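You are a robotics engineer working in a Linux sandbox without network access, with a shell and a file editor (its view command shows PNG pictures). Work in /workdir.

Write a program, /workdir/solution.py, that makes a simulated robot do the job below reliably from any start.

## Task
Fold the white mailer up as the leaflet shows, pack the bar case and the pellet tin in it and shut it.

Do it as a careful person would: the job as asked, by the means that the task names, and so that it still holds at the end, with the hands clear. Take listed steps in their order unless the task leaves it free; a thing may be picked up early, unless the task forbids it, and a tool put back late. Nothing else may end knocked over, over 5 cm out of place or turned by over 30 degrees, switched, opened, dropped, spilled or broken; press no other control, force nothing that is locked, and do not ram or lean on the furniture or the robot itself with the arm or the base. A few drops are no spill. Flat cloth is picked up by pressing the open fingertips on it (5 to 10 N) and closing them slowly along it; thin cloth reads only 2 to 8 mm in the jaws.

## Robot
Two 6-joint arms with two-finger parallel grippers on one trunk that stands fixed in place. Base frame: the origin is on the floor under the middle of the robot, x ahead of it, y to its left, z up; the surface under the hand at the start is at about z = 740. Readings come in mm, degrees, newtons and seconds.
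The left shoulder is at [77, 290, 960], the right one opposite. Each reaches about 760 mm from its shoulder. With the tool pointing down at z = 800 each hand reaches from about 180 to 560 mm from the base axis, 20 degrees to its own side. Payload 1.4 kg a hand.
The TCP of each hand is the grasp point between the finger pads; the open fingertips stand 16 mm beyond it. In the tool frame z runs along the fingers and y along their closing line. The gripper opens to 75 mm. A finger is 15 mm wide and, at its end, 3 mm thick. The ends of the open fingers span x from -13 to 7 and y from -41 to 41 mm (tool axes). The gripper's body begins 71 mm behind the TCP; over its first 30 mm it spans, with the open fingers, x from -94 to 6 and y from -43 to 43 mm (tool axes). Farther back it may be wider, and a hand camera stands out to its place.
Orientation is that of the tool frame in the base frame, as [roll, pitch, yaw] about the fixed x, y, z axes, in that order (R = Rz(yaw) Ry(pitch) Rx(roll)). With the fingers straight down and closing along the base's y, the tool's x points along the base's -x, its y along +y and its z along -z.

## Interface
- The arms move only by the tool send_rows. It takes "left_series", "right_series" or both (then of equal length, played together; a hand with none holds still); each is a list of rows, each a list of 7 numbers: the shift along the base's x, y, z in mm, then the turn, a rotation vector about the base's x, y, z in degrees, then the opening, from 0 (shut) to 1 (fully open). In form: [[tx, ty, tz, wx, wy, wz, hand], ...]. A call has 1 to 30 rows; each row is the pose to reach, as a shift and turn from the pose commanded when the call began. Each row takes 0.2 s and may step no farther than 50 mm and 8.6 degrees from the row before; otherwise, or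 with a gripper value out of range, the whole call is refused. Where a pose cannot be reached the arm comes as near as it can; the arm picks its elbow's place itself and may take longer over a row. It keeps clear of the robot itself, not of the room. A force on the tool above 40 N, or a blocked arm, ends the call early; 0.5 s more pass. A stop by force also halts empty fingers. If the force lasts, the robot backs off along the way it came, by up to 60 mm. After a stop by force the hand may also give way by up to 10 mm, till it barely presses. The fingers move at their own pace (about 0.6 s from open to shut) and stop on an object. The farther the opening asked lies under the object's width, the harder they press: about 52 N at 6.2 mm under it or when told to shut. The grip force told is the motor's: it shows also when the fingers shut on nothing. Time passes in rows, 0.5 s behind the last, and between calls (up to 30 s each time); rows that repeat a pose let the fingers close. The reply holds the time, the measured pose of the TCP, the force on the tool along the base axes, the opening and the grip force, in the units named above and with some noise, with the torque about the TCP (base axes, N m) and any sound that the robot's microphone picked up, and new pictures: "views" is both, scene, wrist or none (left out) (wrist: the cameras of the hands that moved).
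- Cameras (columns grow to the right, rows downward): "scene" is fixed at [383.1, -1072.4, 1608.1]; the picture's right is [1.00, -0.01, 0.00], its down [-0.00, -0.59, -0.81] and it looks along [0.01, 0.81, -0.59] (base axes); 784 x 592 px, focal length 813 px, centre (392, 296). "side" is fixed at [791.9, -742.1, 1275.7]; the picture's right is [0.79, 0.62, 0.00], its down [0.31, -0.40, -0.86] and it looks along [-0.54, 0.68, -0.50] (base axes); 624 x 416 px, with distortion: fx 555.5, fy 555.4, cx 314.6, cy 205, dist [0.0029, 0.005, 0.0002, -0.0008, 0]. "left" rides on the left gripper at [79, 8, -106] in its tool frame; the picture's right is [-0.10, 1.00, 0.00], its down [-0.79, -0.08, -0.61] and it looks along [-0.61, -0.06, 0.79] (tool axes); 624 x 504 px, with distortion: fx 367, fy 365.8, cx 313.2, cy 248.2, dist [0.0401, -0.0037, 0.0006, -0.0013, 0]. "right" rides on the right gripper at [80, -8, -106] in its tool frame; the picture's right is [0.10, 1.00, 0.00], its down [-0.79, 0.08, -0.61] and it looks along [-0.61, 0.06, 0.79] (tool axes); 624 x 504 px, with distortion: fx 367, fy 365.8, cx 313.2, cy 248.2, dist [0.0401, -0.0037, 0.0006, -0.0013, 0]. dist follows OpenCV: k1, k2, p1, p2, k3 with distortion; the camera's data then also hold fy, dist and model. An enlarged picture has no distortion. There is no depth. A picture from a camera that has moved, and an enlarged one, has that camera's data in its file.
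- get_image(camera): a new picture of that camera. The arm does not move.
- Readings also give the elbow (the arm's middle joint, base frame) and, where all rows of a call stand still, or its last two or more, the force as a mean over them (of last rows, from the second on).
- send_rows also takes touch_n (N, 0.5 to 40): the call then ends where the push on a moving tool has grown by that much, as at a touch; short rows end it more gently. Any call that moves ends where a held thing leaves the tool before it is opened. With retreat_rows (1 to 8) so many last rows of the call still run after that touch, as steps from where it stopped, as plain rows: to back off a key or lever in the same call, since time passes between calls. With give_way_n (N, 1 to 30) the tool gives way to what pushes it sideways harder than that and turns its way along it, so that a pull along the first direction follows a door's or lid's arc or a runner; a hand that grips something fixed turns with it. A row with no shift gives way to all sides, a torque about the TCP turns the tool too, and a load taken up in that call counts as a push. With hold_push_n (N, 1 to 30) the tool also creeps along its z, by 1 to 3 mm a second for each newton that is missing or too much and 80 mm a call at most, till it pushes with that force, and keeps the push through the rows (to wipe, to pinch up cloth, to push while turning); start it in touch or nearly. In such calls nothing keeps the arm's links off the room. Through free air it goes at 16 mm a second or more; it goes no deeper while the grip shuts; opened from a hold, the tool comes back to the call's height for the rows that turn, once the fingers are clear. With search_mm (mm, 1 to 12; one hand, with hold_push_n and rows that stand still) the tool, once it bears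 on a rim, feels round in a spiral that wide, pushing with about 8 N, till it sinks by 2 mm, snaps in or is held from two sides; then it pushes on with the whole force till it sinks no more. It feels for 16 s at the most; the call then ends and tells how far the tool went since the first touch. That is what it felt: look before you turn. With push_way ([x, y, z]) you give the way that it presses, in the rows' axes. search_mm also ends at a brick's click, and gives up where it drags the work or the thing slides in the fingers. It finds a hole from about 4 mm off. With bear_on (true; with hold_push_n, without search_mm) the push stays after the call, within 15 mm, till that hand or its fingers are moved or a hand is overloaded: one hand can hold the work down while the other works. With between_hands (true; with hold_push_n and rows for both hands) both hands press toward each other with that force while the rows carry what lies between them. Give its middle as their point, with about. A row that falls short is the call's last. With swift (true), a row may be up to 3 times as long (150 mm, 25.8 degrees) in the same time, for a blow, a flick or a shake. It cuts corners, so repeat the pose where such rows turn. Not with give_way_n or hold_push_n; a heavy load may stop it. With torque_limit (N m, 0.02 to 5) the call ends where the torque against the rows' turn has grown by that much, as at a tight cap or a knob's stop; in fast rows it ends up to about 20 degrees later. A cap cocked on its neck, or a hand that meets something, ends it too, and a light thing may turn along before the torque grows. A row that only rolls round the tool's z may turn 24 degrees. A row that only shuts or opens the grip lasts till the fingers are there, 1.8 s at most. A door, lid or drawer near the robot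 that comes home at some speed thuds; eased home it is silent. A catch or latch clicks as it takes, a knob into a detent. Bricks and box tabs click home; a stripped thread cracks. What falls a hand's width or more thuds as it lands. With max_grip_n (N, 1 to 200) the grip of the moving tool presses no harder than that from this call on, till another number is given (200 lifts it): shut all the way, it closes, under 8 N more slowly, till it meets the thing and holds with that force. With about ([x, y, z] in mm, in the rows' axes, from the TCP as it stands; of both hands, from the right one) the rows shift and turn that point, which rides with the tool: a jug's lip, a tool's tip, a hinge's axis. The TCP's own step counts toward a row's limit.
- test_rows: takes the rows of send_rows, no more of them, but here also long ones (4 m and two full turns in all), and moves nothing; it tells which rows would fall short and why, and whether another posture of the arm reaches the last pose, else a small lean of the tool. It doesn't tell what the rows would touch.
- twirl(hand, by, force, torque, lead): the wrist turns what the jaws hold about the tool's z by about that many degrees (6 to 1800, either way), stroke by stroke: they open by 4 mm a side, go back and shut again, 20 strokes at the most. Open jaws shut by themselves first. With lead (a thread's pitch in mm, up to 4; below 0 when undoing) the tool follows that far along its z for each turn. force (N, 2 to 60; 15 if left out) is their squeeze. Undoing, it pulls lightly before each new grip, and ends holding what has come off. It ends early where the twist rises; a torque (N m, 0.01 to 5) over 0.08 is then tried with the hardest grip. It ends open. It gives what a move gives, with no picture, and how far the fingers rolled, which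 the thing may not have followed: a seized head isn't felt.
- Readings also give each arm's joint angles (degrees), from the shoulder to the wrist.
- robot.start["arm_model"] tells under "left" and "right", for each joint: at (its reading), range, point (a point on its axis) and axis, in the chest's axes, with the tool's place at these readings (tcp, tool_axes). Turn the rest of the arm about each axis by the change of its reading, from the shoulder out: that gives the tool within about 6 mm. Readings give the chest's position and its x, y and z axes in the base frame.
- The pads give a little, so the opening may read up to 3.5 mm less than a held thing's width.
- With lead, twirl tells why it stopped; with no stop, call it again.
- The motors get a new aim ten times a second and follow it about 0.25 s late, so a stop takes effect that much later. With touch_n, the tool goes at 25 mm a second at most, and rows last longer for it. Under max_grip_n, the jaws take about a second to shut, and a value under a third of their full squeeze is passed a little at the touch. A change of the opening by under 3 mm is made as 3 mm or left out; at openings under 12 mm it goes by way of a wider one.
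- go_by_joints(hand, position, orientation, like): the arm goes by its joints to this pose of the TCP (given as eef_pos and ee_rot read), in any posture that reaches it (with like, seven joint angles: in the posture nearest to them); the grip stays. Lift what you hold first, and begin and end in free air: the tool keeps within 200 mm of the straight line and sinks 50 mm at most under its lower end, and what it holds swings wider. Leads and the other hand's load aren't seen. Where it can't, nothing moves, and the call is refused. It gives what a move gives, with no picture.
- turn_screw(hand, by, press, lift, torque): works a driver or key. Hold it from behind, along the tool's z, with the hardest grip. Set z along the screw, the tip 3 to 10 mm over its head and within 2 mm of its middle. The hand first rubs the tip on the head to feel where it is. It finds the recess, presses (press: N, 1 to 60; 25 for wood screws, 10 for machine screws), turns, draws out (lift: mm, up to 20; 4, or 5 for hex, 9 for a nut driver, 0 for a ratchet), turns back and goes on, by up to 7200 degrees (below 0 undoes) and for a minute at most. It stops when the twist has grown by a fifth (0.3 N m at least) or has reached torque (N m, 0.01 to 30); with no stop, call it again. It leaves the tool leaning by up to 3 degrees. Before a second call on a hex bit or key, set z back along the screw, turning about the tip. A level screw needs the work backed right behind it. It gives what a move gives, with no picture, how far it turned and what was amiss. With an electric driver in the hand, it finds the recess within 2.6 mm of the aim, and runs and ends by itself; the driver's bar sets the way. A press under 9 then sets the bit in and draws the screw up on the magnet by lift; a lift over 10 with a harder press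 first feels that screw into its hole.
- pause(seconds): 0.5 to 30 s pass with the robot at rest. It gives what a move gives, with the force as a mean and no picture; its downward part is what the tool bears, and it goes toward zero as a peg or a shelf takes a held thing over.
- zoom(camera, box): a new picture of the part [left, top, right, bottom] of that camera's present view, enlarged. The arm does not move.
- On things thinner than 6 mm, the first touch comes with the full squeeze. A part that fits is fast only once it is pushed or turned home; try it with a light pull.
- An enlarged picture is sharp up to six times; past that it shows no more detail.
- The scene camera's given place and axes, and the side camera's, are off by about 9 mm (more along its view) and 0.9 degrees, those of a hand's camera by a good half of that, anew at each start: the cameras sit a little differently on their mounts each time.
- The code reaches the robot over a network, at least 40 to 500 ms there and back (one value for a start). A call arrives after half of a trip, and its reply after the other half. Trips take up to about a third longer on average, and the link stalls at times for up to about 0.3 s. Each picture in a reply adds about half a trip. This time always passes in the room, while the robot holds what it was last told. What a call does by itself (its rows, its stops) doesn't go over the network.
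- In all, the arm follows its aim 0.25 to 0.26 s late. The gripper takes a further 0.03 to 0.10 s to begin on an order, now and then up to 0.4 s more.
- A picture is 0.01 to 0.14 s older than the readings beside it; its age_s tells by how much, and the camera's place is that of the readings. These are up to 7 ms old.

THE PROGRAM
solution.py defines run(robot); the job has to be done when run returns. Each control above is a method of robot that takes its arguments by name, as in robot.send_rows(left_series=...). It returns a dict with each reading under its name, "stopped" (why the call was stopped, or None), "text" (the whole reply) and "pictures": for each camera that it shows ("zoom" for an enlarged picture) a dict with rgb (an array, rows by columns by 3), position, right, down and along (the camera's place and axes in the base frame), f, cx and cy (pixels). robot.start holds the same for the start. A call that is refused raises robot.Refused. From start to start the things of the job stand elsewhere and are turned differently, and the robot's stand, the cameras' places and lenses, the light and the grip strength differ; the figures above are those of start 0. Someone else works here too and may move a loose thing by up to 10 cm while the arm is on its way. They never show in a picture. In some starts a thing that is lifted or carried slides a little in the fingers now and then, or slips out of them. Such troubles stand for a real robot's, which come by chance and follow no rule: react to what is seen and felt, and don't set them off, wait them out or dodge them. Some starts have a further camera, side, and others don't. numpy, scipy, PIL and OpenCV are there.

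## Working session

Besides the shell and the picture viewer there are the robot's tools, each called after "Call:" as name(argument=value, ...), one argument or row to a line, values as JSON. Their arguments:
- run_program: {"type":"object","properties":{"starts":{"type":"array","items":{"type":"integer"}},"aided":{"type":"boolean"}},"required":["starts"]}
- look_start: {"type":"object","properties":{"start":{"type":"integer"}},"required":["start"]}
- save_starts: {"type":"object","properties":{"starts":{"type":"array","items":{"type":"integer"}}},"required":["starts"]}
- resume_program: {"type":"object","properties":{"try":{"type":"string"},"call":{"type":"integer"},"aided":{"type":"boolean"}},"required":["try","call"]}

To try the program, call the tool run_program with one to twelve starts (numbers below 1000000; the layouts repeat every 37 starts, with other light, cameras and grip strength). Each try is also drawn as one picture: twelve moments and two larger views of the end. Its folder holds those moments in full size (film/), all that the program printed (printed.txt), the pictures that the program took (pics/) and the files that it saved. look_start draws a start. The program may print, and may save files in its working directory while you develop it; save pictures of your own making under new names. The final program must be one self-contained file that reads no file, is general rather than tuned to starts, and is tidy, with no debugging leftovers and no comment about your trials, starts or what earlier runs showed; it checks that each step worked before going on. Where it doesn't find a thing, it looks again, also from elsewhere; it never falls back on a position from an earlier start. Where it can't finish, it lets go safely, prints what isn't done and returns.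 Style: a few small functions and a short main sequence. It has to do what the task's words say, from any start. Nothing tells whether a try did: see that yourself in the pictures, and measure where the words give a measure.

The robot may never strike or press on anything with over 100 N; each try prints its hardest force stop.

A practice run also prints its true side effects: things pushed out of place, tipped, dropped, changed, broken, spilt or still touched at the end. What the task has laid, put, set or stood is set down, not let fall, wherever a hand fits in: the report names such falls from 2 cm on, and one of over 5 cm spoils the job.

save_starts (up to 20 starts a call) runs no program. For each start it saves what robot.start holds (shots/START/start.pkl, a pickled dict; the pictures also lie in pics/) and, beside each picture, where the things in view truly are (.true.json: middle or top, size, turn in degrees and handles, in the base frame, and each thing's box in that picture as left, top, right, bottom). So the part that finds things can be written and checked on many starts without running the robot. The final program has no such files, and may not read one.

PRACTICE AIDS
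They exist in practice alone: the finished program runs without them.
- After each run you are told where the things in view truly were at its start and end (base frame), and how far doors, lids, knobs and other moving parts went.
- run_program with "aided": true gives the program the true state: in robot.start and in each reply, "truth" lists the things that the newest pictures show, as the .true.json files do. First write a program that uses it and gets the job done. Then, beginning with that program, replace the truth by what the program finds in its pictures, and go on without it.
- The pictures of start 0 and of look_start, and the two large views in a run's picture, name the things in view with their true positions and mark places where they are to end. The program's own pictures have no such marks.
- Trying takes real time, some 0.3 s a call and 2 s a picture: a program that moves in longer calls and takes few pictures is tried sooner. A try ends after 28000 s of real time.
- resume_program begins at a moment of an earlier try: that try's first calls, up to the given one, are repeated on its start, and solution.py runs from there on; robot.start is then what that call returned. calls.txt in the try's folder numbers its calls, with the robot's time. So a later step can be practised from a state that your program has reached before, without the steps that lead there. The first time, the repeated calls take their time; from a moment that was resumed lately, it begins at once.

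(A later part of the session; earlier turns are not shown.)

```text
truly, parts that move: white mailer right front ear turns from 90 (shut) to 0 (open) degrees: -0 at the start, -27.9 to 171.9 on the way, 89.5 at the end; white mailer front wall turns from 90 (shut) to 0 (open) degrees: 0 at the start, 0 to 146.9 on the way, 87.7 at the end; white mailer right outer wall turns from 90 (shut) to 0 (open) degrees: -0 at the start, -0.1 to 90.4 on the way, 89.6 at the end; white mailer right wall top turns from 90 (shut) to 0 (open) degrees: 0 at the start, 0 to 97.9 on the way, 82.4 at the end; white mailer right inner wall turns from 90 (shut) to 0 (open) degrees: 0 at the start, 0 to 107.9 on the way, 96.8 at the end; white mailer left front ear turns from 90 (shut) to 0 (open) degrees: -0 at the start, -27.9 to 172 on the way, 87.5 at the end; white mailer right back ear turns from 90 (shut) to 0 (open) degrees: 0 at the start, -29.2 to 170.1 on the way, 89.5 at the end; white mailer back wall turns from 90 (shut) to 0 (open) degrees: -0 at the start, -0.2 to 147.3 on the way, 88.5 at the end
Trying to clear the bar case away, a move was stopped: stopped in row 12 (left hand): the held thing left the tool; the commanded pose is now the measured one.
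Trying to fold the left side wall, a move was stopped: stopped in row 11 (left hand): the held thing left the tool; the commanded pose is now the measured one.
Trying to fold the left side wall, the inner wall does not go down.
Trying to fold the left side wall, the inner wall does not go down.
Trying to fold the left side wall, the inner wall does not go down.
FAILED do(rig,10) it was not possible to fold the left side wall

start 51: the program ran to its end; ended at 848 s after 336 calls; force stops 0; side effects: none; picture: runs/032_start51/film.png
truly, at the start (base frame, mm): white mailer middle [428.0, 92.0, 741.0], turned -49.0 degrees; bar case middle [429.0, 391.0, 748.0], turned -119.0 degrees; white mailer inside top [431.0, 95.0, 743.0], turned -49.0 degrees; pellet tin middle [350.0, -211.0, 748.0], turned -96.0 degrees; white mailer front wall middle [364.0, 37.0, 741.0], turned to 0.0 degrees (shut 90.0, open 0.0); white mailer right front ear middle [442.0, -52.0, 741.0], turned to -0.0 degrees (shut 90.0, open 0.0); white mailer left front ear middle [287.0, 128.0, 741.0], turned to -0.0 degrees (shut 90.0, open 0.0); white mailer right outer wall middle [512.0, -6.0, 741.0], turned to -0.0 degrees (shut 90.0, open 0.0); white mailer left outer wall middle [344.0, 190.0, 741.0], turned to -0.0 degrees (shut 90.0, open 0.0); white mailer right wall top middle [534.0, -31.0, 741.0], turned to 0.0 degrees (shut 90.0, open 0.0); white mailer left wall top middle [322.0, 216.0, 741.0], turned to 0.0 degrees (shut 90.0, open 0.0); white mailer right inner wall middle [556.0, -57.0, 741.0], turned to 0.0 degrees (shut 90.0, open 0.0); white mailer left inner wall middle [300.0, 241.0, 741.0], turned to 0.0 degrees (shut 90.0, open 0.0); white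 mailer back wall middle [492.0, 147.0, 741.0], turned to -0.0 degrees (shut 90.0, open 0.0); white mailer right back ear middle [568.0, 56.0, 741.0], turned to 0.0 degrees (shut 90.0, open 0.0); white mailer left back ear middle [413.0, 236.0, 741.0], turned to 0.0 degrees (shut 90.0, open 0.0)
truly, at the end (base frame, mm): white mailer middle [402.0, 106.0, 741.0], turned -85.0 degrees; bar case middle [433.0, 107.0, 751.0], turned 95.0 degrees; white mailer inside top [406.0, 106.0, 743.0], turned -85.0 degrees; pellet tin middle [385.0, 101.0, 751.0], turned -111.0 degrees; white mailer left wall top middle [393.0, 200.0, 803.0], turned to 80.4 degrees (shut 90.0, open 0.0); white mailer right wall top middle [411.0, 11.0, 803.0], turned to 80.9 degrees (shut 90.0, open 0.0); white mailer left lid wing middle [396.0, 188.0, 778.0], turned to 101.7 degrees (shut 90.0, open 0.0); white mailer left inner wall middle [394.0, 197.0, 774.0], turned to 98.8 degrees (shut 90.0, open 0.0); white mailer left outer wall middle [393.0, 204.0, 772.0], turned to 89.6 degrees (shut 90.0, open 0.0); white mailer left front ear middle [363.0, 197.0, 771.0], turned to 89.5 degrees (shut 90.0, open 0.0); white mailer left back ear middle [423.0, 203.0, 770.0], turned to 89.5 degrees (shut 90.0, open 0.0); white mailer lid middle [403.0, 106.0, 800.0], turned to 91.5 degrees (shut 90.0, open 0.0); white mailer right outer wall middle [411.0, 7.0, 772.0], turned to 89.6 degrees (shut 90.0, open 0.0); white mailer right front ear middle [381.0, 8.0, 771.0], turned to 89.5 degrees (shut 90.0, open 0.0); white mailer right lid wing middle [411.0, 24.0, 778.0], turned to 101.7 degrees (shut 90.0, open 0.0); white mailer right inner wall middle [411.0, 15.0, 774.0], turned to 98.4 degrees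 (shut 90.0, open 0.0)
truly, parts that move: white mailer front wall turns from 90 (shut) to 0 (open) degrees: 0 at the start, 0 to 150 on the way, 89.4 at the end; white mailer right front ear turns from 90 (shut) to 0 (open) degrees: -0 at the start, -40.7 to 172 on the way, 89.5 at the end; white mailer left front ear turns from 90 (shut) to 0 (open) degrees: -0 at the start, -40.7 to 172 on the way, 89.5 at the end; white mailer right outer wall turns from 90 (shut) to 0 (open) degrees: -0 at the start, -0 to 90.4 on the way, 89.6 at the end; white mailer left outer wall turns from 90 (shut) to 0 (open) degrees: -0 at the start, -0.1 to 90.4 on the way, 89.6 at the end; white mailer right wall top turns from 90 (shut) to 0 (open) degrees: 0 at the start, 0 to 99.2 on the way, 80.9 at the end; white mailer left wall top turns from 90 (shut) to 0 (open) degrees: 0 at the start, 0 to 98.9 on the way, 80.4 at the end; white mailer right inner wall turns from 90 (shut) to 0 (open) degrees: 0 at the start, 0 to 111.5 on the way, 98.4 at the end
Trying to shut the lid, a move was stopped: stopped in row 3 (right hand): the held thing left the tool; the commanded pose is now the measured one.
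Trying to shut the lid, the lid does not come down.
Trying to shut the lid, the lid does not come down.
Trying to shut the lid, the lid does not come down.
FAILED do(rig,17) it was not possible to shut the lid

start 45: the program ran to its end; ended at 687 s after 273 calls; force stops 0; side effects: none; picture: runs/032_start45/film.png
truly, at the start (base frame, mm): white mailer middle [457.0, -141.0, 741.0], turned -122.0 degrees; bar case middle [524.0, 249.0, 748.0], turned 125.0 degrees; white mailer inside top [461.0, -143.0, 743.0], turned -122.0 degrees; pellet tin middle [541.0, -434.0, 748.0], turned 19.0 degrees; white mailer left front ear middle [449.0, 4.0, 741.0], turned to -0.0 degrees (shut 90.0, open 0.0); white mailer front wall middle [386.0, -96.0, 741.0], turned to 0.0 degrees (shut 90.0, open 0.0); white mailer right front ear middle [324.0, -198.0, 741.0], turned to -0.0 degrees (shut 90.0, open 0.0); white mailer left outer wall middle [525.0, -31.0, 741.0], turned to -0.0 degrees (shut 90.0, open 0.0); white mailer right outer wall middle [389.0, -250.0, 741.0], turned to -0.0 degrees (shut 90.0, open 0.0); white mailer left wall top middle [543.0, -2.0, 741.0], turned to 0.0 degrees (shut 90.0, open 0.0); white mailer right wall top middle [372.0, -279.0, 741.0], turned to 0.0 degrees (shut 90.0, open 0.0); white mailer right inner wall middle [354.0, -307.0, 741.0], turned to 0.0 degrees (shut 90.0, open 0.0); white mailer left inner wall middle [561.0, 26.0, 741.0], turned to 0.0 degrees (shut 90.0, open 0.0); white mailer right back ear middle [466.0, -285.0, 741.0], turned to 0.0 degrees (shut 90.0, open 0.0); white mailer left back ear middle [591.0, -83.0, 741.0], turned to 0.0 degrees (shut 90.0, open 0.0); white mailer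 back wall middle [529.0, -185.0, 741.0], turned to -0.0 degrees (shut 90.0, open 0.0)
truly, at the end (base frame, mm): white mailer middle [382.0, 3.0, 741.0], turned -79.0 degrees; bar case middle [412.0, 11.0, 751.0], turned 101.0 degrees; white mailer inside top [386.0, 4.0, 743.0], turned -79.0 degrees; pellet tin middle [366.0, -3.0, 751.0], turned 44.0 degrees; white mailer right wall top middle [400.0, -90.0, 803.0], turned to 82.3 degrees (shut 90.0, open 0.0); white mailer left wall top middle [364.0, 97.0, 803.0], turned to 81.8 degrees (shut 90.0, open 0.0); white mailer right lid wing middle [399.0, -77.0, 778.0], turned to 101.8 degrees (shut 90.0, open 0.0); white mailer right outer wall middle [401.0, -93.0, 772.0], turned to 89.6 degrees (shut 90.0, open 0.0); white mailer right inner wall middle [400.0, -86.0, 773.0], turned to 96.9 degrees (shut 90.0, open 0.0); white mailer left lid wing middle [368.0, 84.0, 778.0], turned to 101.8 degrees (shut 90.0, open 0.0); white mailer right front ear middle [370.0, -96.0, 771.0], turned to 89.5 degrees (shut 90.0, open 0.0); white mailer left back ear middle [393.0, 102.0, 770.0], turned to 89.5 degrees (shut 90.0, open 0.0); white mailer left outer wall middle [364.0, 100.0, 772.0], turned to 89.6 degrees (shut 90.0, open 0.0); white mailer left inner wall middle [365.0, 93.0, 774.0], turned to 97.5 degrees (shut 90.0, open 0.0); white mailer right back ear middle [429.0, -84.0, 770.0], turned to 89.5 degrees (shut 90.0, open 0.0); white mailer left front ear middle [334.0, 91.0, 771.0], turned to 89.5 degrees (shut 90.0, open 0.0)
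truly, parts that move: white mailer left front ear turns from 90 (shut) to 0 (open) degrees: -0 at the start, -35.5 to 172 on the way, 89.5 at the end; white mailer front wall turns from 90 (shut) to 0 (open) degrees: 0 at the start, 0 to 148.7 on the way, 89.3 at the end; white mailer right front ear turns from 90 (shut) to 0 (open) degrees: -0 at the start, -35.5 to 172 on the way, 89.5 at the end; white mailer left outer wall turns from 90 (shut) to 0 (open) degrees: -0 at the start, -0.1 to 90.4 on the way, 89.6 at the end; white mailer right outer wall turns from 90 (shut) to 0 (open) degrees: -0 at the start, -1 to 90.4 on the way, 89.6 at the end; white mailer left wall top turns from 90 (shut) to 0 (open) degrees: 0 at the start, 0 to 99.4 on the way, 81.8 at the end; white mailer right wall top turns from 90 (shut) to 0 (open) degrees: 0 at the start, -0.1 to 99 on the way, 82.3 at the end; white mailer right inner wall turns from 90 (shut) to 0 (open) degrees: 0 at the start, 0 to 109.1 on the way, 96.9 at the end

start 2: the program ran to its end; ended at 822 s after 319 calls; force stops 1, the hardest at 40 N; side effects: none; picture: runs/032_start2/film.png
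truly, at the start (base frame, mm): white mailer middle [392.0, -37.0, 741.0], turned -101.0 degrees; bar case middle [518.0, 257.0, 748.0], turned -82.0 degrees; white mailer inside top [396.0, -38.0, 743.0], turned -101.0 degrees; pellet tin middle [383.0, -373.0, 748.0], turned 151.0 degrees; white mailer right wall top middle [362.0, -197.0, 741.0], turned to 0.0 degrees (shut 90.0, open 0.0); white mailer right outer wall middle [368.0, -164.0, 741.0], turned to -0.0 degrees (shut 90.0, open 0.0); white mailer right inner wall middle [356.0, -230.0, 741.0], turned to 0.0 degrees (shut 90.0, open 0.0); white mailer right front ear middle [288.0, -139.0, 741.0], turned to -0.0 degrees (shut 90.0, open 0.0); white mailer left front ear middle [333.0, 95.0, 741.0], turned to -0.0 degrees (shut 90.0, open 0.0); white mailer right back ear middle [452.0, -169.0, 741.0], turned to 0.0 degrees (shut 90.0, open 0.0); white mailer left outer wall middle [416.0, 89.0, 741.0], turned to -0.0 degrees (shut 90.0, open 0.0); white mailer left wall top middle [422.0, 123.0, 741.0], turned to 0.0 degrees (shut 90.0, open 0.0); white mailer front wall middle [309.0, -22.0, 741.0], turned to 0.0 degrees (shut 90.0, open 0.0); white mailer left inner wall middle [429.0, 155.0, 741.0], turned to 0.0 degrees (shut 90.0, open 0.0); white mailer back wall middle [475.0, -53.0, 741.0], turned to -0.0 degrees (shut 90.0, open 0.0); white mailer right lid wing middle [537.0, -176.0, 741.0], turned to 0.0 degrees (shut 90.0, open 0.0)
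truly, at the end (base frame, mm): white mailer middle [360.0, 2.0, 741.0], turned -50.0 degrees; bar case middle [388.0, 16.0, 751.0], turned -50.0 degrees; white mailer inside top [363.0, 5.0, 743.0], turned -50.0 degrees; pellet tin middle [347.0, -10.0, 751.0], turned -160.0 degrees; white mailer tuck flap middle [314.0, -37.0, 859.0], turned to 41.4 degrees (shut 90.0, open 0.0); white mailer left lid wing middle [304.0, 63.0, 815.0], turned to 101.4 degrees (shut 90.0, open 0.0); white mailer right lid wing middle [411.0, -63.0, 815.0], turned to 101.6 degrees (shut 90.0, open 0.0); white mailer left wall top middle [298.0, 74.0, 803.0], turned to 81.4 degrees (shut 90.0, open 0.0); white mailer lid middle [367.0, 8.0, 832.0], turned to 53.9 degrees (shut 90.0, open 0.0); white mailer right wall top middle [422.0, -71.0, 803.0], turned to 80.5 degrees (shut 90.0, open 0.0); white mailer left back ear middle [321.0, 94.0, 770.0], turned to 89.5 degrees (shut 90.0, open 0.0); white mailer right front ear middle [399.0, -90.0, 770.0], turned to 89.5 degrees (shut 90.0, open 0.0); white mailer left inner wall middle [301.0, 72.0, 774.0], turned to 97.8 degrees (shut 90.0, open 0.0); white mailer left outer wall middle [296.0, 77.0, 772.0], turned to 89.6 degrees (shut 90.0, open 0.0); white mailer right inner wall middle [419.0, -68.0, 774.0], turned to 98.7 degrees (shut 90.0, open 0.0); white mailer right outer wall middle [424.0, -73.0, 772.0], turned to 89.6 degrees (shut 90.0, open 0.0)
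truly, parts that move: white mailer right wall top turns from 90 (shut) to 0 (open) degrees: 0 at the start, 0 to 98.6 on the way, 80.5 at the end; white mailer right outer wall turns from 90 (shut) to 0 (open) degrees: -0 at the start, -0.4 to 90.4 on the way, 89.6 at the end; white mailer right inner wall turns from 90 (shut) to 0 (open) degrees: 0 at the start, -0.1 to 105.8 on the way, 98.7 at the end; white mailer right front ear turns from 90 (shut) to 0 (open) degrees: -0 at the start, -29 to 172 on the way, 89.5 at the end; white mailer left front ear turns from 90 (shut) to 0 (open) degrees: -0 at the start, -29 to 171.9 on the way, 89.5 at the end; white mailer right back ear turns from 90 (shut) to 0 (open) degrees: 0 at the start, -32.4 to 169.6 on the way, 89.5 at the end; white mailer left outer wall turns from 90 (shut) to 0 (open) degrees: -0 at the start, -0.1 to 90.4 on the way, 89.6 at the end; white mailer left wall top turns from 90 (shut) to 0 (open) degrees: 0 at the start, 0 to 98.6 on the way, 81.4 at the end
Trying to fold the right side wall, a move was stopped: stopped in row 1 (left hand): the force on the tool passed its limit at 40 N (the readings are from after the stop); the commanded pose is now the measured one.
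FAILED do(rig,17) it was not possible to shut the lid

start 9: the program ran to its end; ended at 806 s after 292 calls; force stops 0; side effects: none; picture: runs/032_start9/film.png
truly, at the start (base frame, mm): white mailer middle [399.0, 31.0, 741.0], turned -97.0 degrees; bar case middle [554.0, 251.0, 748.0], turned -100.0 degrees; white mailer inside top [403.0, 31.0, 743.0], turned -97.0 degrees; pellet tin middle [410.0, -388.0, 748.0], turned -139.0 degrees; white mailer right inner wall middle [374.0, -163.0, 741.0], turned to 0.0 degrees (shut 90.0, open 0.0); white mailer right wall top middle [378.0, -130.0, 741.0], turned to 0.0 degrees (shut 90.0, open 0.0); white mailer right outer wall middle [383.0, -97.0, 741.0], turned to -0.0 degrees (shut 90.0, open 0.0); white mailer right front ear middle [301.0, -76.0, 741.0], turned to -0.0 degrees (shut 90.0, open 0.0); white mailer right back ear middle [466.0, -97.0, 741.0], turned to 0.0 degrees (shut 90.0, open 0.0); white mailer right lid wing middle [551.0, -99.0, 741.0], turned to 0.0 degrees (shut 90.0, open 0.0); white mailer front wall middle [316.0, 42.0, 741.0], turned to 0.0 degrees (shut 90.0, open 0.0); white mailer back wall middle [483.0, 20.0, 741.0], turned to -0.0 degrees (shut 90.0, open 0.0); white mailer lid middle [565.0, 10.0, 741.0], turned to -0.0 degrees (shut 90.0, open 0.0); white mailer left inner wall middle [425.0, 226.0, 741.0], turned to 0.0 degrees (shut 90.0, open 0.0); white mailer left front ear middle [332.0, 160.0, 741.0], turned to -0.0 degrees (shut 90.0, open 0.0); white mailer tuck flap middle [644.0, -1.0, 741.0], turned to -0.0 degrees (shut 90.0, open 0.0)
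truly, at the end (base frame, mm): white mailer middle [352.0, 2.0, 741.0], turned -81.0 degrees; bar case middle [383.0, 6.0, 751.0], turned 99.0 degrees; white mailer inside top [356.0, 3.0, 743.0], turned -81.0 degrees; pellet tin middle [336.0, -3.0, 751.0], turned -118.0 degrees; white mailer right wall top middle [367.0, -92.0, 803.0], turned to 81.8 degrees (shut 90.0, open 0.0); white mailer left wall top middle [338.0, 96.0, 803.0], turned to 81.8 degrees (shut 90.0, open 0.0); white mailer right lid wing middle [366.0, -79.0, 778.0], turned to 101.8 degrees (shut 90.0, open 0.0); white mailer left lid wing middle [341.0, 84.0, 778.0], turned to 101.9 degrees (shut 90.0, open 0.0); white mailer right outer wall middle [367.0, -95.0, 772.0], turned to 89.6 degrees (shut 90.0, open 0.0); white mailer right inner wall middle [366.0, -88.0, 773.0], turned to 97.4 degrees (shut 90.0, open 0.0); white mailer left outer wall middle [338.0, 100.0, 772.0], turned to 89.6 degrees (shut 90.0, open 0.0); white mailer left inner wall middle [339.0, 93.0, 774.0], turned to 97.5 degrees (shut 90.0, open 0.0); white mailer left back ear middle [367.0, 101.0, 770.0], turned to 89.5 degrees (shut 90.0, open 0.0); white mailer right front ear middle [337.0, -96.0, 771.0], turned to 89.5 degrees (shut 90.0, open 0.0); white mailer right back ear middle [396.0, -87.0, 770.0], turned to 89.5 degrees (shut 90.0, open 0.0); white mailer left front ear middle [308.0, 92.0, 771.0], turned to 89.5 degrees (shut 90.0, open 0.0)
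truly, parts that move: white mailer right inner wall turns from 90 (shut) to 0 (open) degrees: 0 at the start, 0 to 108.9 on the way, 97.4 at the end; white mailer right wall top turns from 90 (shut) to 0 (open) degrees: 0 at the start, 0 to 98.6 on the way, 81.8 at the end; white mailer right outer wall turns from 90 (shut) to 0 (open) degrees: -0 at the start, -0.1 to 90.4 on the way, 89.6 at the end; white mailer right front ear turns from 90 (shut) to 0 (open) degrees: -0 at the start, -28.7 to 172 on the way, 89.5 at the end; white mailer right back ear turns from 90 (shut) to 0 (open) degrees: 0 at the start, -31 to 168.8 on the way, 89.5 at the end; white mailer right lid wing turns from 90 (shut) to 0 (open) degrees: 0 at the start, -0.5 to 172 on the way, 101.8 at the end; white mailer front wall turns from 90 (shut) to 0 (open) degrees: 0 at the start, 0 to 147.2 on the way, 89.2 at the end; white mailer back wall turns from 90 (shut) to 0 (open) degrees: -0 at the start, -0.2 to 147.7 on the way, 91.2 at the end
Trying to clear the pellet tin away, a move was stopped: stopped in row 3 (right hand): the held thing left the tool; the commanded pose is now the measured one.

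start 17: the program ran to its end; ended at 713 s after 296 calls; force stops 0; side effects: none; picture: runs/032_start17/film.png
truly, at the start (base frame, mm): white mailer middle [378.0, 28.0, 741.0], turned -102.0 degrees; bar case middle [416.0, 371.0, 748.0], turned -145.0 degrees; white mailer inside top [381.0, 27.0, 743.0], turned -102.0 degrees; pellet tin middle [482.0, -300.0, 748.0], turned 41.0 degrees; white mailer right outer wall middle [351.0, -98.0, 741.0], turned to -0.0 degrees (shut 90.0, open 0.0); white mailer right wall top middle [344.0, -131.0, 741.0], turned to 0.0 degrees (shut 90.0, open 0.0); white mailer right inner wall middle [338.0, -164.0, 741.0], turned to 0.0 degrees (shut 90.0, open 0.0); white mailer right front ear middle [272.0, -71.0, 741.0], turned to -0.0 degrees (shut 90.0, open 0.0); white mailer right back ear middle [435.0, -105.0, 741.0], turned to 0.0 degrees (shut 90.0, open 0.0); white mailer front wall middle [295.0, 45.0, 741.0], turned to 0.0 degrees (shut 90.0, open 0.0); white mailer back wall middle [460.0, 11.0, 741.0], turned to -0.0 degrees (shut 90.0, open 0.0); white mailer right lid wing middle [520.0, -113.0, 741.0], turned to 0.0 degrees (shut 90.0, open 0.0); white mailer lid middle [542.0, -6.0, 741.0], turned to -0.0 degrees (shut 90.0, open 0.0); white mailer left front ear middle [320.0, 161.0, 741.0], turned to -0.0 degrees (shut 90.0, open 0.0); white mailer left outer wall middle [404.0, 154.0, 741.0], turned to -0.0 degrees (shut 90.0, open 0.0); white mailer left back ear middle [483.0, 127.0, 741.0], turned to 0.0 degrees (shut 90.0, open 0.0)
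truly, at the end (base frame, mm): white mailer middle [428.0, 89.0, 741.0], turned -82.0 degrees; bar case middle [457.0, 96.0, 751.0], turned 98.0 degrees; white mailer inside top [432.0, 89.0, 743.0], turned -82.0 degrees; pellet tin middle [410.0, 83.0, 751.0], turned 49.0 degrees; white mailer left wall top middle [415.0, 183.0, 803.0], turned to 81.3 degrees (shut 90.0, open 0.0); white mailer right wall top middle [441.0, -6.0, 803.0], turned to 81.0 degrees (shut 90.0, open 0.0); white mailer left lid wing middle [418.0, 171.0, 778.0], turned to 101.6 degrees (shut 90.0, open 0.0); white mailer left inner wall middle [415.0, 179.0, 774.0], turned to 97.9 degrees (shut 90.0, open 0.0); white mailer left outer wall middle [414.0, 186.0, 772.0], turned to 89.6 degrees (shut 90.0, open 0.0); white mailer left front ear middle [385.0, 179.0, 771.0], turned to 89.5 degrees (shut 90.0, open 0.0); white mailer left back ear middle [444.0, 187.0, 770.0], turned to 89.5 degrees (shut 90.0, open 0.0); white mailer lid middle [428.0, 89.0, 800.0], turned to 91.5 degrees (shut 90.0, open 0.0); white mailer right front ear middle [411.0, -10.0, 771.0], turned to 89.5 degrees (shut 90.0, open 0.0); white mailer right outer wall middle [442.0, -9.0, 772.0], turned to 89.6 degrees (shut 90.0, open 0.0); white mailer right lid wing middle [440.0, 7.0, 778.0], turned to 101.6 degrees (shut 90.0, open 0.0); white mailer right inner wall middle [441.0, -2.0, 774.0], turned to 98.2 degrees (shut 90.0, open 0.0)
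truly, parts that move: white mailer right outer wall turns from 90 (shut) to 0 (open) degrees: -0 at the start, -0.5 to 90.4 on the way, 89.6 at the end; white mailer right wall top turns from 90 (shut) to 0 (open) degrees: 0 at the start, 0 to 97.7 on the way, 81 at the end; white mailer right inner wall turns from 90 (shut) to 0 (open) degrees: 0 at the start, 0 to 105.7 on the way, 98.2 at the end; white mailer right front ear turns from 90 (shut) to 0 (open) degrees: -0 at the start, -32.3 to 172 on the way, 89.5 at the end; white mailer right back ear turns from 90 (shut) to 0 (open) degrees: 0 at the start, -28.3 to 169.6 on the way, 89.5 at the end; white mailer front wall turns from 90 (shut) to 0 (open) degrees: 0 at the start, 0 to 148 on the way, 89.4 at the end; white mailer back wall turns from 90 (shut) to 0 (open) degrees: -0 at the start, -0.2 to 147.1 on the way, 91 at the end; white mailer right lid wing turns from 90 (shut) to 0 (open) degrees: 0 at the start, -0.1 to 172 on the way, 101.6 at the end
Trying to shut the lid, a move was stopped: stopped in row 10 (right hand): the held thing left the tool; the commanded pose is now the measured one.
Trying to shut the lid, the lid does not come down.
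Trying to shut the lid, the lid does not come down.
Trying to shut the lid, the lid does not come down.
FAILED do(rig,17) it was not possible to shut the lid

start 22: the program ran to its end; ended at 86 s after 73 calls; force stops 0; side effects: none; picture: runs/032_start22/film.png
truly, at the start (base frame, mm): white mailer middle [350.0, -121.0, 741.0], turned -62.0 degrees; bar case middle [424.0, 221.0, 748.0], turned 146.0 degrees; white mailer inside top [354.0, -119.0, 743.0], turned -62.0 degrees; pellet tin middle [214.0, -352.0, 748.0], turned -1.0 degrees; white mailer right front ear middle [334.0, -265.0, 741.0], turned to -0.0 degrees (shut 90.0, open 0.0); white mailer right outer wall middle [412.0, -234.0, 741.0], turned to -0.0 degrees (shut 90.0, open 0.0); white mailer right wall top middle [428.0, -264.0, 741.0], turned to 0.0 degrees (shut 90.0, open 0.0); white mailer right inner wall middle [444.0, -293.0, 741.0], turned to 0.0 degrees (shut 90.0, open 0.0); white mailer front wall middle [276.0, -161.0, 741.0], turned to 0.0 degrees (shut 90.0, open 0.0); white mailer right back ear middle [480.0, -186.0, 741.0], turned to 0.0 degrees (shut 90.0, open 0.0); white mailer back wall middle [425.0, -80.0, 741.0], turned to -0.0 degrees (shut 90.0, open 0.0); white mailer left front ear middle [221.0, -56.0, 741.0], turned to -0.0 degrees (shut 90.0, open 0.0); white mailer left outer wall middle [289.0, -7.0, 741.0], turned to -0.0 degrees (shut 90.0, open 0.0); white mailer right lid wing middle [550.0, -137.0, 741.0], turned to 0.0 degrees (shut 90.0, open 0.0); white mailer left inner wall middle [257.0, 52.0, 741.0], turned to 0.0 degrees (shut 90.0, open 0.0); white mailer lid middle [498.0, -41.0, 741.0], turned to -0.0 degrees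 (shut 90.0, open 0.0)
truly, at the end (base frame, mm): white mailer middle [350.0, -121.0, 741.0], turned -62.0 degrees; bar case middle [360.0, 483.0, 748.0], turned -172.0 degrees; white mailer inside top [354.0, -119.0, 743.0], turned -62.0 degrees; pellet tin middle [214.0, -352.0, 748.0], turned -1.0 degrees; white mailer right front ear middle [334.0, -265.0, 741.0], turned to -0.0 degrees (shut 90.0, open 0.0); white mailer front wall middle [276.0, -161.0, 741.0], turned to 0.0 degrees (shut 90.0, open 0.0); white mailer right outer wall middle [412.0, -234.0, 741.0], turned to -0.0 degrees (shut 90.0, open 0.0); white mailer right wall top middle [428.0, -264.0, 741.0], turned to 0.0 degrees (shut 90.0, open 0.0); white mailer left back ear middle [367.0, 23.0, 741.0], turned to 0.0 degrees (shut 90.0, open 0.0); white mailer right inner wall middle [444.0, -293.0, 741.0], turned to 0.0 degrees (shut 90.0, open 0.0); white mailer left lid wing middle [446.0, 55.0, 741.0], turned to 0.0 degrees (shut 90.0, open 0.0); white mailer left outer wall middle [289.0, -7.0, 741.0], turned to -0.0 degrees (shut 90.0, open 0.0); white mailer left wall top middle [273.0, 23.0, 741.0], turned to 0.0 degrees (shut 90.0, open 0.0); white mailer left inner wall middle [257.0, 52.0, 741.0], turned to 0.0 degrees (shut 90.0, open 0.0); white mailer left front ear middle [221.0, -56.0, 741.0], turned to -0.0 degrees (shut 90.0, open 0.0); white mailer back wall middle [425.0, -80.0, 741.0], turned to -0.0 degrees (shut 90.0, open 0.0)
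truly, parts that move: white mailer right front ear turns from 90 (shut) to 0 (open) degrees: -0 at the start, -0 to -0 on the way, -0 at the end; white mailer right outer wall turns from 90 (shut) to 0 (open) degrees: -0 at the start, -0 to -0 on the way, -0 at the end; white mailer right wall top turns from 90 (shut) to 0 (open) degrees: 0 at the start, 0 to 0 on the way, 0 at the end; white mailer right inner wall turns from 90 (shut) to 0 (open) degrees: 0 at the start, 0 to 0 on the way, 0 at the end; white mailer front wall turns from 90 (shut) to 0 (open) degrees: 0 at the start, 0 to 0 on the way, 0 at the end; white mailer right back ear turns from 90 (shut) to 0 (open) degrees: 0 at the start, 0 to 0 on the way, 0 at the end; white mailer back wall turns from 90 (shut) to 0 (open) degrees: -0 at the start, -0 to -0 on the way, -0 at the end; white mailer left front ear turns from 90 (shut) to 0 (open) degrees: -0 at the start, -0 to -0 on the way, -0 at the end
Trying to clear the pellet tin away, the right arm fell short of its aim.
Trying to clear the pellet tin away, the right arm fell short of its aim.
Trying to clear the pellet tin away, the right arm fell short of its aim.
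Trying to clear the pellet tin away, the right arm fell short of its aim.
FAILED do(rig,2) it was not possible to clear the pellet tin away

start 33: the program ran to its end; ended at 613 s after 226 calls; force stops 0; side effects: none; picture: runs/032_start33/film.png
truly, at the start (base frame, mm): white mailer middle [386.0, 22.0, 741.0], turned 144.0 degrees; bar case middle [343.0, 277.0, 748.0], turned 143.0 degrees; white mailer inside top [384.0, 18.0, 743.0], turned 144.0 degrees; pellet tin middle [352.0, -340.0, 748.0], turned -40.0 degrees; white mailer right outer wall middle [282.0, 98.0, 741.0], turned to -0.0 degrees (shut 90.0, open 0.0); white mailer right front ear middle [339.0, 159.0, 741.0], turned to -0.0 degrees (shut 90.0, open 0.0); white mailer right wall top middle [255.0, 118.0, 741.0], turned to 0.0 degrees (shut 90.0, open 0.0); white mailer right inner wall middle [228.0, 138.0, 741.0], turned to 0.0 degrees (shut 90.0, open 0.0); white mailer right back ear middle [241.0, 25.0, 741.0], turned to 0.0 degrees (shut 90.0, open 0.0); white mailer front wall middle [436.0, 89.0, 741.0], turned to 0.0 degrees (shut 90.0, open 0.0); white mailer back wall middle [336.0, -47.0, 741.0], turned to -0.0 degrees (shut 90.0, open 0.0); white mailer lid middle [287.0, -113.0, 741.0], turned to -0.0 degrees (shut 90.0, open 0.0); white mailer tuck flap middle [240.0, -177.0, 741.0], turned to -0.0 degrees (shut 90.0, open 0.0); white mailer right lid wing middle [198.0, -49.0, 741.0], turned to 0.0 degrees (shut 90.0, open 0.0); white mailer left lid wing middle [375.0, -178.0, 741.0], turned to 0.0 degrees (shut 90.0, open 0.0); white mailer left front ear middle [531.0, 18.0, 741.0], turned to -0.0 degrees (shut 90.0, open 0.0)
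truly, at the end (base frame, mm): white mailer middle [348.0, 0.0, 741.0], turned -88.0 degrees; bar case middle [362.0, 487.0, 748.0], turned 179.0 degrees; white mailer inside top [352.0, 0.0, 743.0], turned -88.0 degrees; pellet tin middle [401.0, -459.0, 748.0], turned -57.0 degrees; white mailer left lid wing middle [408.0, 106.0, 857.0], turned to 40.8 degrees (shut 90.0, open 0.0); white mailer right lid wing middle [427.0, -107.0, 852.0], turned to 1.2 degrees (shut 90.0, open 0.0); white mailer tuck flap middle [453.0, 3.0, 925.0], turned to -1.2 degrees (shut 90.0, open 0.0); white mailer left inner wall middle [345.0, 106.0, 808.0], turned to 34.8 degrees (shut 90.0, open 0.0); white mailer right wall top middle [351.0, -95.0, 803.0], turned to 80.5 degrees (shut 90.0, open 0.0); white mailer left wall top middle [345.0, 134.0, 793.0], turned to 68.5 degrees (shut 90.0, open 0.0); white mailer lid middle [424.0, 2.0, 851.0], turned to -18.8 degrees (shut 90.0, open 0.0); white mailer right outer wall middle [351.0, -98.0, 772.0], turned to 89.6 degrees (shut 90.0, open 0.0); white mailer right back ear middle [382.0, -94.0, 772.0], turned to 89.5 degrees (shut 90.0, open 0.0); white mailer right inner wall middle [351.0, -91.0, 774.0], turned to 98.7 degrees (shut 90.0, open 0.0); white mailer left back ear middle [377.0, 96.0, 772.0], turned to 90.1 degrees (shut 90.0, open 0.0); white mailer left outer wall middle [345.0, 118.0, 766.0], turned to 51.8 degrees (shut 90.0, open 0.0)
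truly, parts that move: white mailer right outer wall turns from 90 (shut) to 0 (open) degrees: -0 at the start, -0.1 to 90.4 on the way, 89.6 at the end; white mailer right front ear turns from 90 (shut) to 0 (open) degrees: -0 at the start, -29.6 to 172 on the way, 89.5 at the end; white mailer right wall top turns from 90 (shut) to 0 (open) degrees: 0 at the start, 0 to 92.5 on the way, 80.5 at the end; white mailer right inner wall turns from 90 (shut) to 0 (open) degrees: 0 at the start, 0 to 109.4 on the way, 98.7 at the end; white mailer right back ear turns from 90 (shut) to 0 (open) degrees: 0 at the start, -23.9 to 163.2 on the way, 89.5 at the end; white mailer front wall turns from 90 (shut) to 0 (open) degrees: 0 at the start, 0 to 147.4 on the way, 87.7 at the end; white mailer back wall turns from 90 (shut) to 0 (open) degrees: -0 at the start, -0.2 to 145 on the way, 87.5 at the end; white mailer lid turns from 90 (shut) to 0 (open) degrees: -0 at the start, -47.7 to 60.5 on the way, -18.8 at the end
Trying to fold the left side wall, a move was stopped: stopped in row 10 (left hand): the held thing left the tool; the commanded pose is now the measured one.
Trying to fold the left side wall, the inner wall does not go down.
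Trying to fold the left side wall, the inner wall does not go down.
Trying to fold the left side wall, the inner wall does not go down.
FAILED do(rig,10) it was not possible to fold the left side wall
```

```bash
cd /workdir/runs; for s in 42 33; do echo "#### $s"; sed -n '/do(rig,9)/,$p' 032_start$s/status.txt | cut -c1-260 | head -24; done
```

```text
#### 42
== 167 do(rig,9)
under: box 357,3,271 FW87 BW89 lid-17 RFE89 RBE84 ROW87 RWT78 RIW86 LFE89 LBE88 | at350,1,-91 LOW6 LWT5 LIW4 | L -208,-15,3 e -0,0,-2 F 3,-1,1 | R 40,-63,28 e 4,-7,-5 F 0,-0,-15 w2
up: tilt2 FW89 LOW82 LWT7 LBE89 LIW6 | L -103,-15,109 e 2,-0,3 F 0,-2,-1
trouble: at353,-1,-92 tilt0 FW87 LFE90 LOW90 LWT99 LLW-1 LIW41 | L -62,-3,38 e 4,2,3 F -0,1,-0 w31
seen: box 352,2,269 FW87 BW89 lid-18 RFE89 RBE84 ROW86 RWT76 RIW85 LFE88 LBE88 LOW49 LWT50 LIW42 | at352,-1,-92 FW88 LFE88 LOW49 LWT52 LBE87 LIW20 | R 136,23,252 e 1,-2,-3 F -1,1,0
under: box 352,-4,269 FW87 BW89 lid-18 RFE89 RBE84 ROW86 RWT76 RIW85 LFE88 LBE88 LOW49 LWT50 LIW42 | at345,-2,-91 lid-16 | L -209,-17,5 e -0,-2,-0 F -1,-0,0 | R 40,-65,26 e 6,-8,-6 F -0,0,-16 w2
up: LOW67 LWT54 | L -99,-16,84 e 5,-1,3 F 1,-1,1
over: FW87 LFE147 LOW60 LWT88 LBE151 LIW27 | L -57,-0,64 e 10,5,29 F 2,6,-20 w31
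trouble:
astray ['FW', 'LFE'] 314 323: at343,-2,-92 FW88 LFE88 LOW49 LWT52 LBE87 LIW20
seen: box 343,-0,269 FW87 BW90 lid-18 RFE89 RBE84 ROW88 RWT75 RIW85 LFE88 LBE87 LOW48 LWT94 LIW67 |
under: box 343,-5,269 FW87 BW90 lid-18 RFE89 RBE84 ROW88 RWT75 RIW85 LFE88 LBE87 LOW48 LWT94 LIW67 | at336,-5,-91 | L -206,-15,5 e 2,-0,-1 F 1,-1,0
up: at336,-4,-91 LOW66 LWT56 | L -98,-15,83 e 6,0,2 F 0,-1,-0 | R 39,-63,28 e 5,-7,-4 F -1,1,-13 w2
over: at337,-5,-91 FW87 LFE145 LOW64 LWT86 LBE150 LIW27 | L -56,-1,64 e 11,4,29 F 3,4,-23 w31
trouble:
astray ['FW', 'LFE'] 311 324: at336,-5,-91 FW88 LFE88 LOW49 LWT52 LBE87 LIW20
seen: box 336,-3,269 FW87 BW90 lid-20 RFE89 RBE84 ROW89 RWT74 RIW85 LBE86 LOW48 LWT103 LIW58 |
under: box 335,-9,269 FW87 BW90 lid-20 RFE89 RBE84 ROW89 RWT74 RIW85 LBE86 LOW48 LWT103 LIW58 | at329,-5,-91 lid-18 | L -210,-17,5 e -0,-2,-0 F 1,-0,-0
up: LOW69 LWT55 | L -100,-15,82 e 4,-0,1 F -0,-1,-0
over: at330,-6,-91 FW87 LFE144 LWT82 LLW-0 LBE146 LIW29 | L -51,2,65 e 15,7,30 F 3,5,-21 w34 | R 40,-63,27 e 6,-7,-6 F 2,1,-12 w2
trouble:
astray ['FW', 'LFE'] 310 314: at328,-7,-92 FW88 LFE88 LOW49 LWT52 LBE87 LIW20
seen: box 327,-5,269 FW87 BW90 lid-21 RFE89 RBE84 ROW89 RWT74 RIW85 LBE86 LOW47 LWT103 LIW56 |
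#### 33
== 162 do(rig,9)
under: box 362,3,272 FW87 BW90 lid-12 RFE91 RBE84 ROW87 RWT81 RIW86 LFE91 LBE89 | at365,13,-85 LOW7 LWT4 LIW4 | L -207,-15,5 e -1,0,-1 F 2,-1,1 | R 40,-64,27 e 3,-8,-5 F -0,-1,-12 w2
up: tilt2 FW89 LOW82 LWT7 LIW6 | L -104,-16,106 e 1,-1,0 F 1,-0,-1
trouble: at371,8,-89 tilt0 FW87 LLW10 LOW88 LWT95 LIW49 | L -58,-2,36 e 8,3,1 F 1,1,1 w32 | R 42,-60,30 e 4,-4,-2 F -0,-0,0 w2
astray ['LLW', 'lid'] 306 337: at370,8,-88 FW88 lid-17 LOW49 LWT53 LIW29 | R 137,6,252 e 0,-3,-3 F -0,-0,-0
seen: box 364,-2,270 FW88 BW90 lid-21 RFE91 RBE84 ROW88 RWT79 RIW86 LFE89 LBE88 LLW9 LOW48 LWT48 LIW35 | | R 131,10,252 e 0,-3,-3 F 0,-0,-0
under: box 364,-6,270 FW88 BW90 lid-21 RFE91 RBE84 ROW88 RWT79 RIW86 LFE89 LBE88 LLW9 LOW48 LWT48 LIW35 | at364,6,-87 lid-15 | L -206,-16,4 e 0,-1,-1 F -0,-1,0 | R 40,-67,24 e 3,-11,-8 F -0,1,-13 w2
up: LOW60 LWT54 | L -99,-16,83 e 5,-1,2 F -0,-0,1
over: at365,5,-88 LLW22 LFE154 LBE156 LOW55 LWT86 LIW32 | L -56,1,64 e 10,6,29 F 3,4,-19 w32
trouble:
seen: box 358,-7,269 FW87 BW91 lid-21 RFE91 RBE84 ROW88 RWT78 RIW86 LFE90 LBE88 LLW16 LOW48 LWT53 LIW30 | at363,5,-88 LFE90 LBE88 LOW49 LWT53 LIW29
under: at359,6,-88 LOW48 | L -203,-17,4 e 1,-2,-1 F -0,0,0 | R 40,-65,27 e 0,-9,-6 F -1,0,-13 w2
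up: LOW60 LWT54 | L -100,-17,84 e 4,-2,2 F 0,-0,1
over: at360,5,-88 FW87 LLW78 LFE153 LBE155 LOW56 LWT85 LIW33 | L -57,2,64 e 9,7,29 F 4,5,-21 w31
trouble:
astray ['LLW', 'lid'] 305 381: at356,3,-88 FW88 BW87 lid-17 LLW37 LFE90 LBE88 LOW48 LWT69 LIW35
seen: box 350,-7,269 FW88 BW89 lid-20 RFE91 RBE84 ROW87 RWT77 RIW85 LFE89 LBE88 LLW36 LOW46 LWT64 LIW42 |
under: box 350,-10,269 FW88 BW89 lid-20 RFE91 RBE84 ROW87 RWT77 RIW85 LFE89 LBE88 LLW36 LOW46 LWT64 LIW42 | at350,2,-88 LWT68 | L -206,-16,4 e 0,-1,-1 F -0,-1,0 | R 40,-67,25 e 3,-11,-8 F 0,-0,-12 w2
up: LLW36 | L -100,-15,84 e 4,0,3 F 0,0,0
over: at350,1,-88 LLW82 LFE159 LBE160 LOW60 LWT87 LIW28 | L -56,0,64 e 10,5,29 F 3,4,-20 w31
trouble:
seen: box 342,-10,269 FW88 BW89 lid-21 RFE91 RBE83 ROW89 RWT76 RIW85 LFE89 LBE89 LLW40 LOW51 LWT66 LIW39 | at348,0,-88 BW88 lid-19 LLW41 LFE90 LBE90 LOW52 LWT68 LIW35
```

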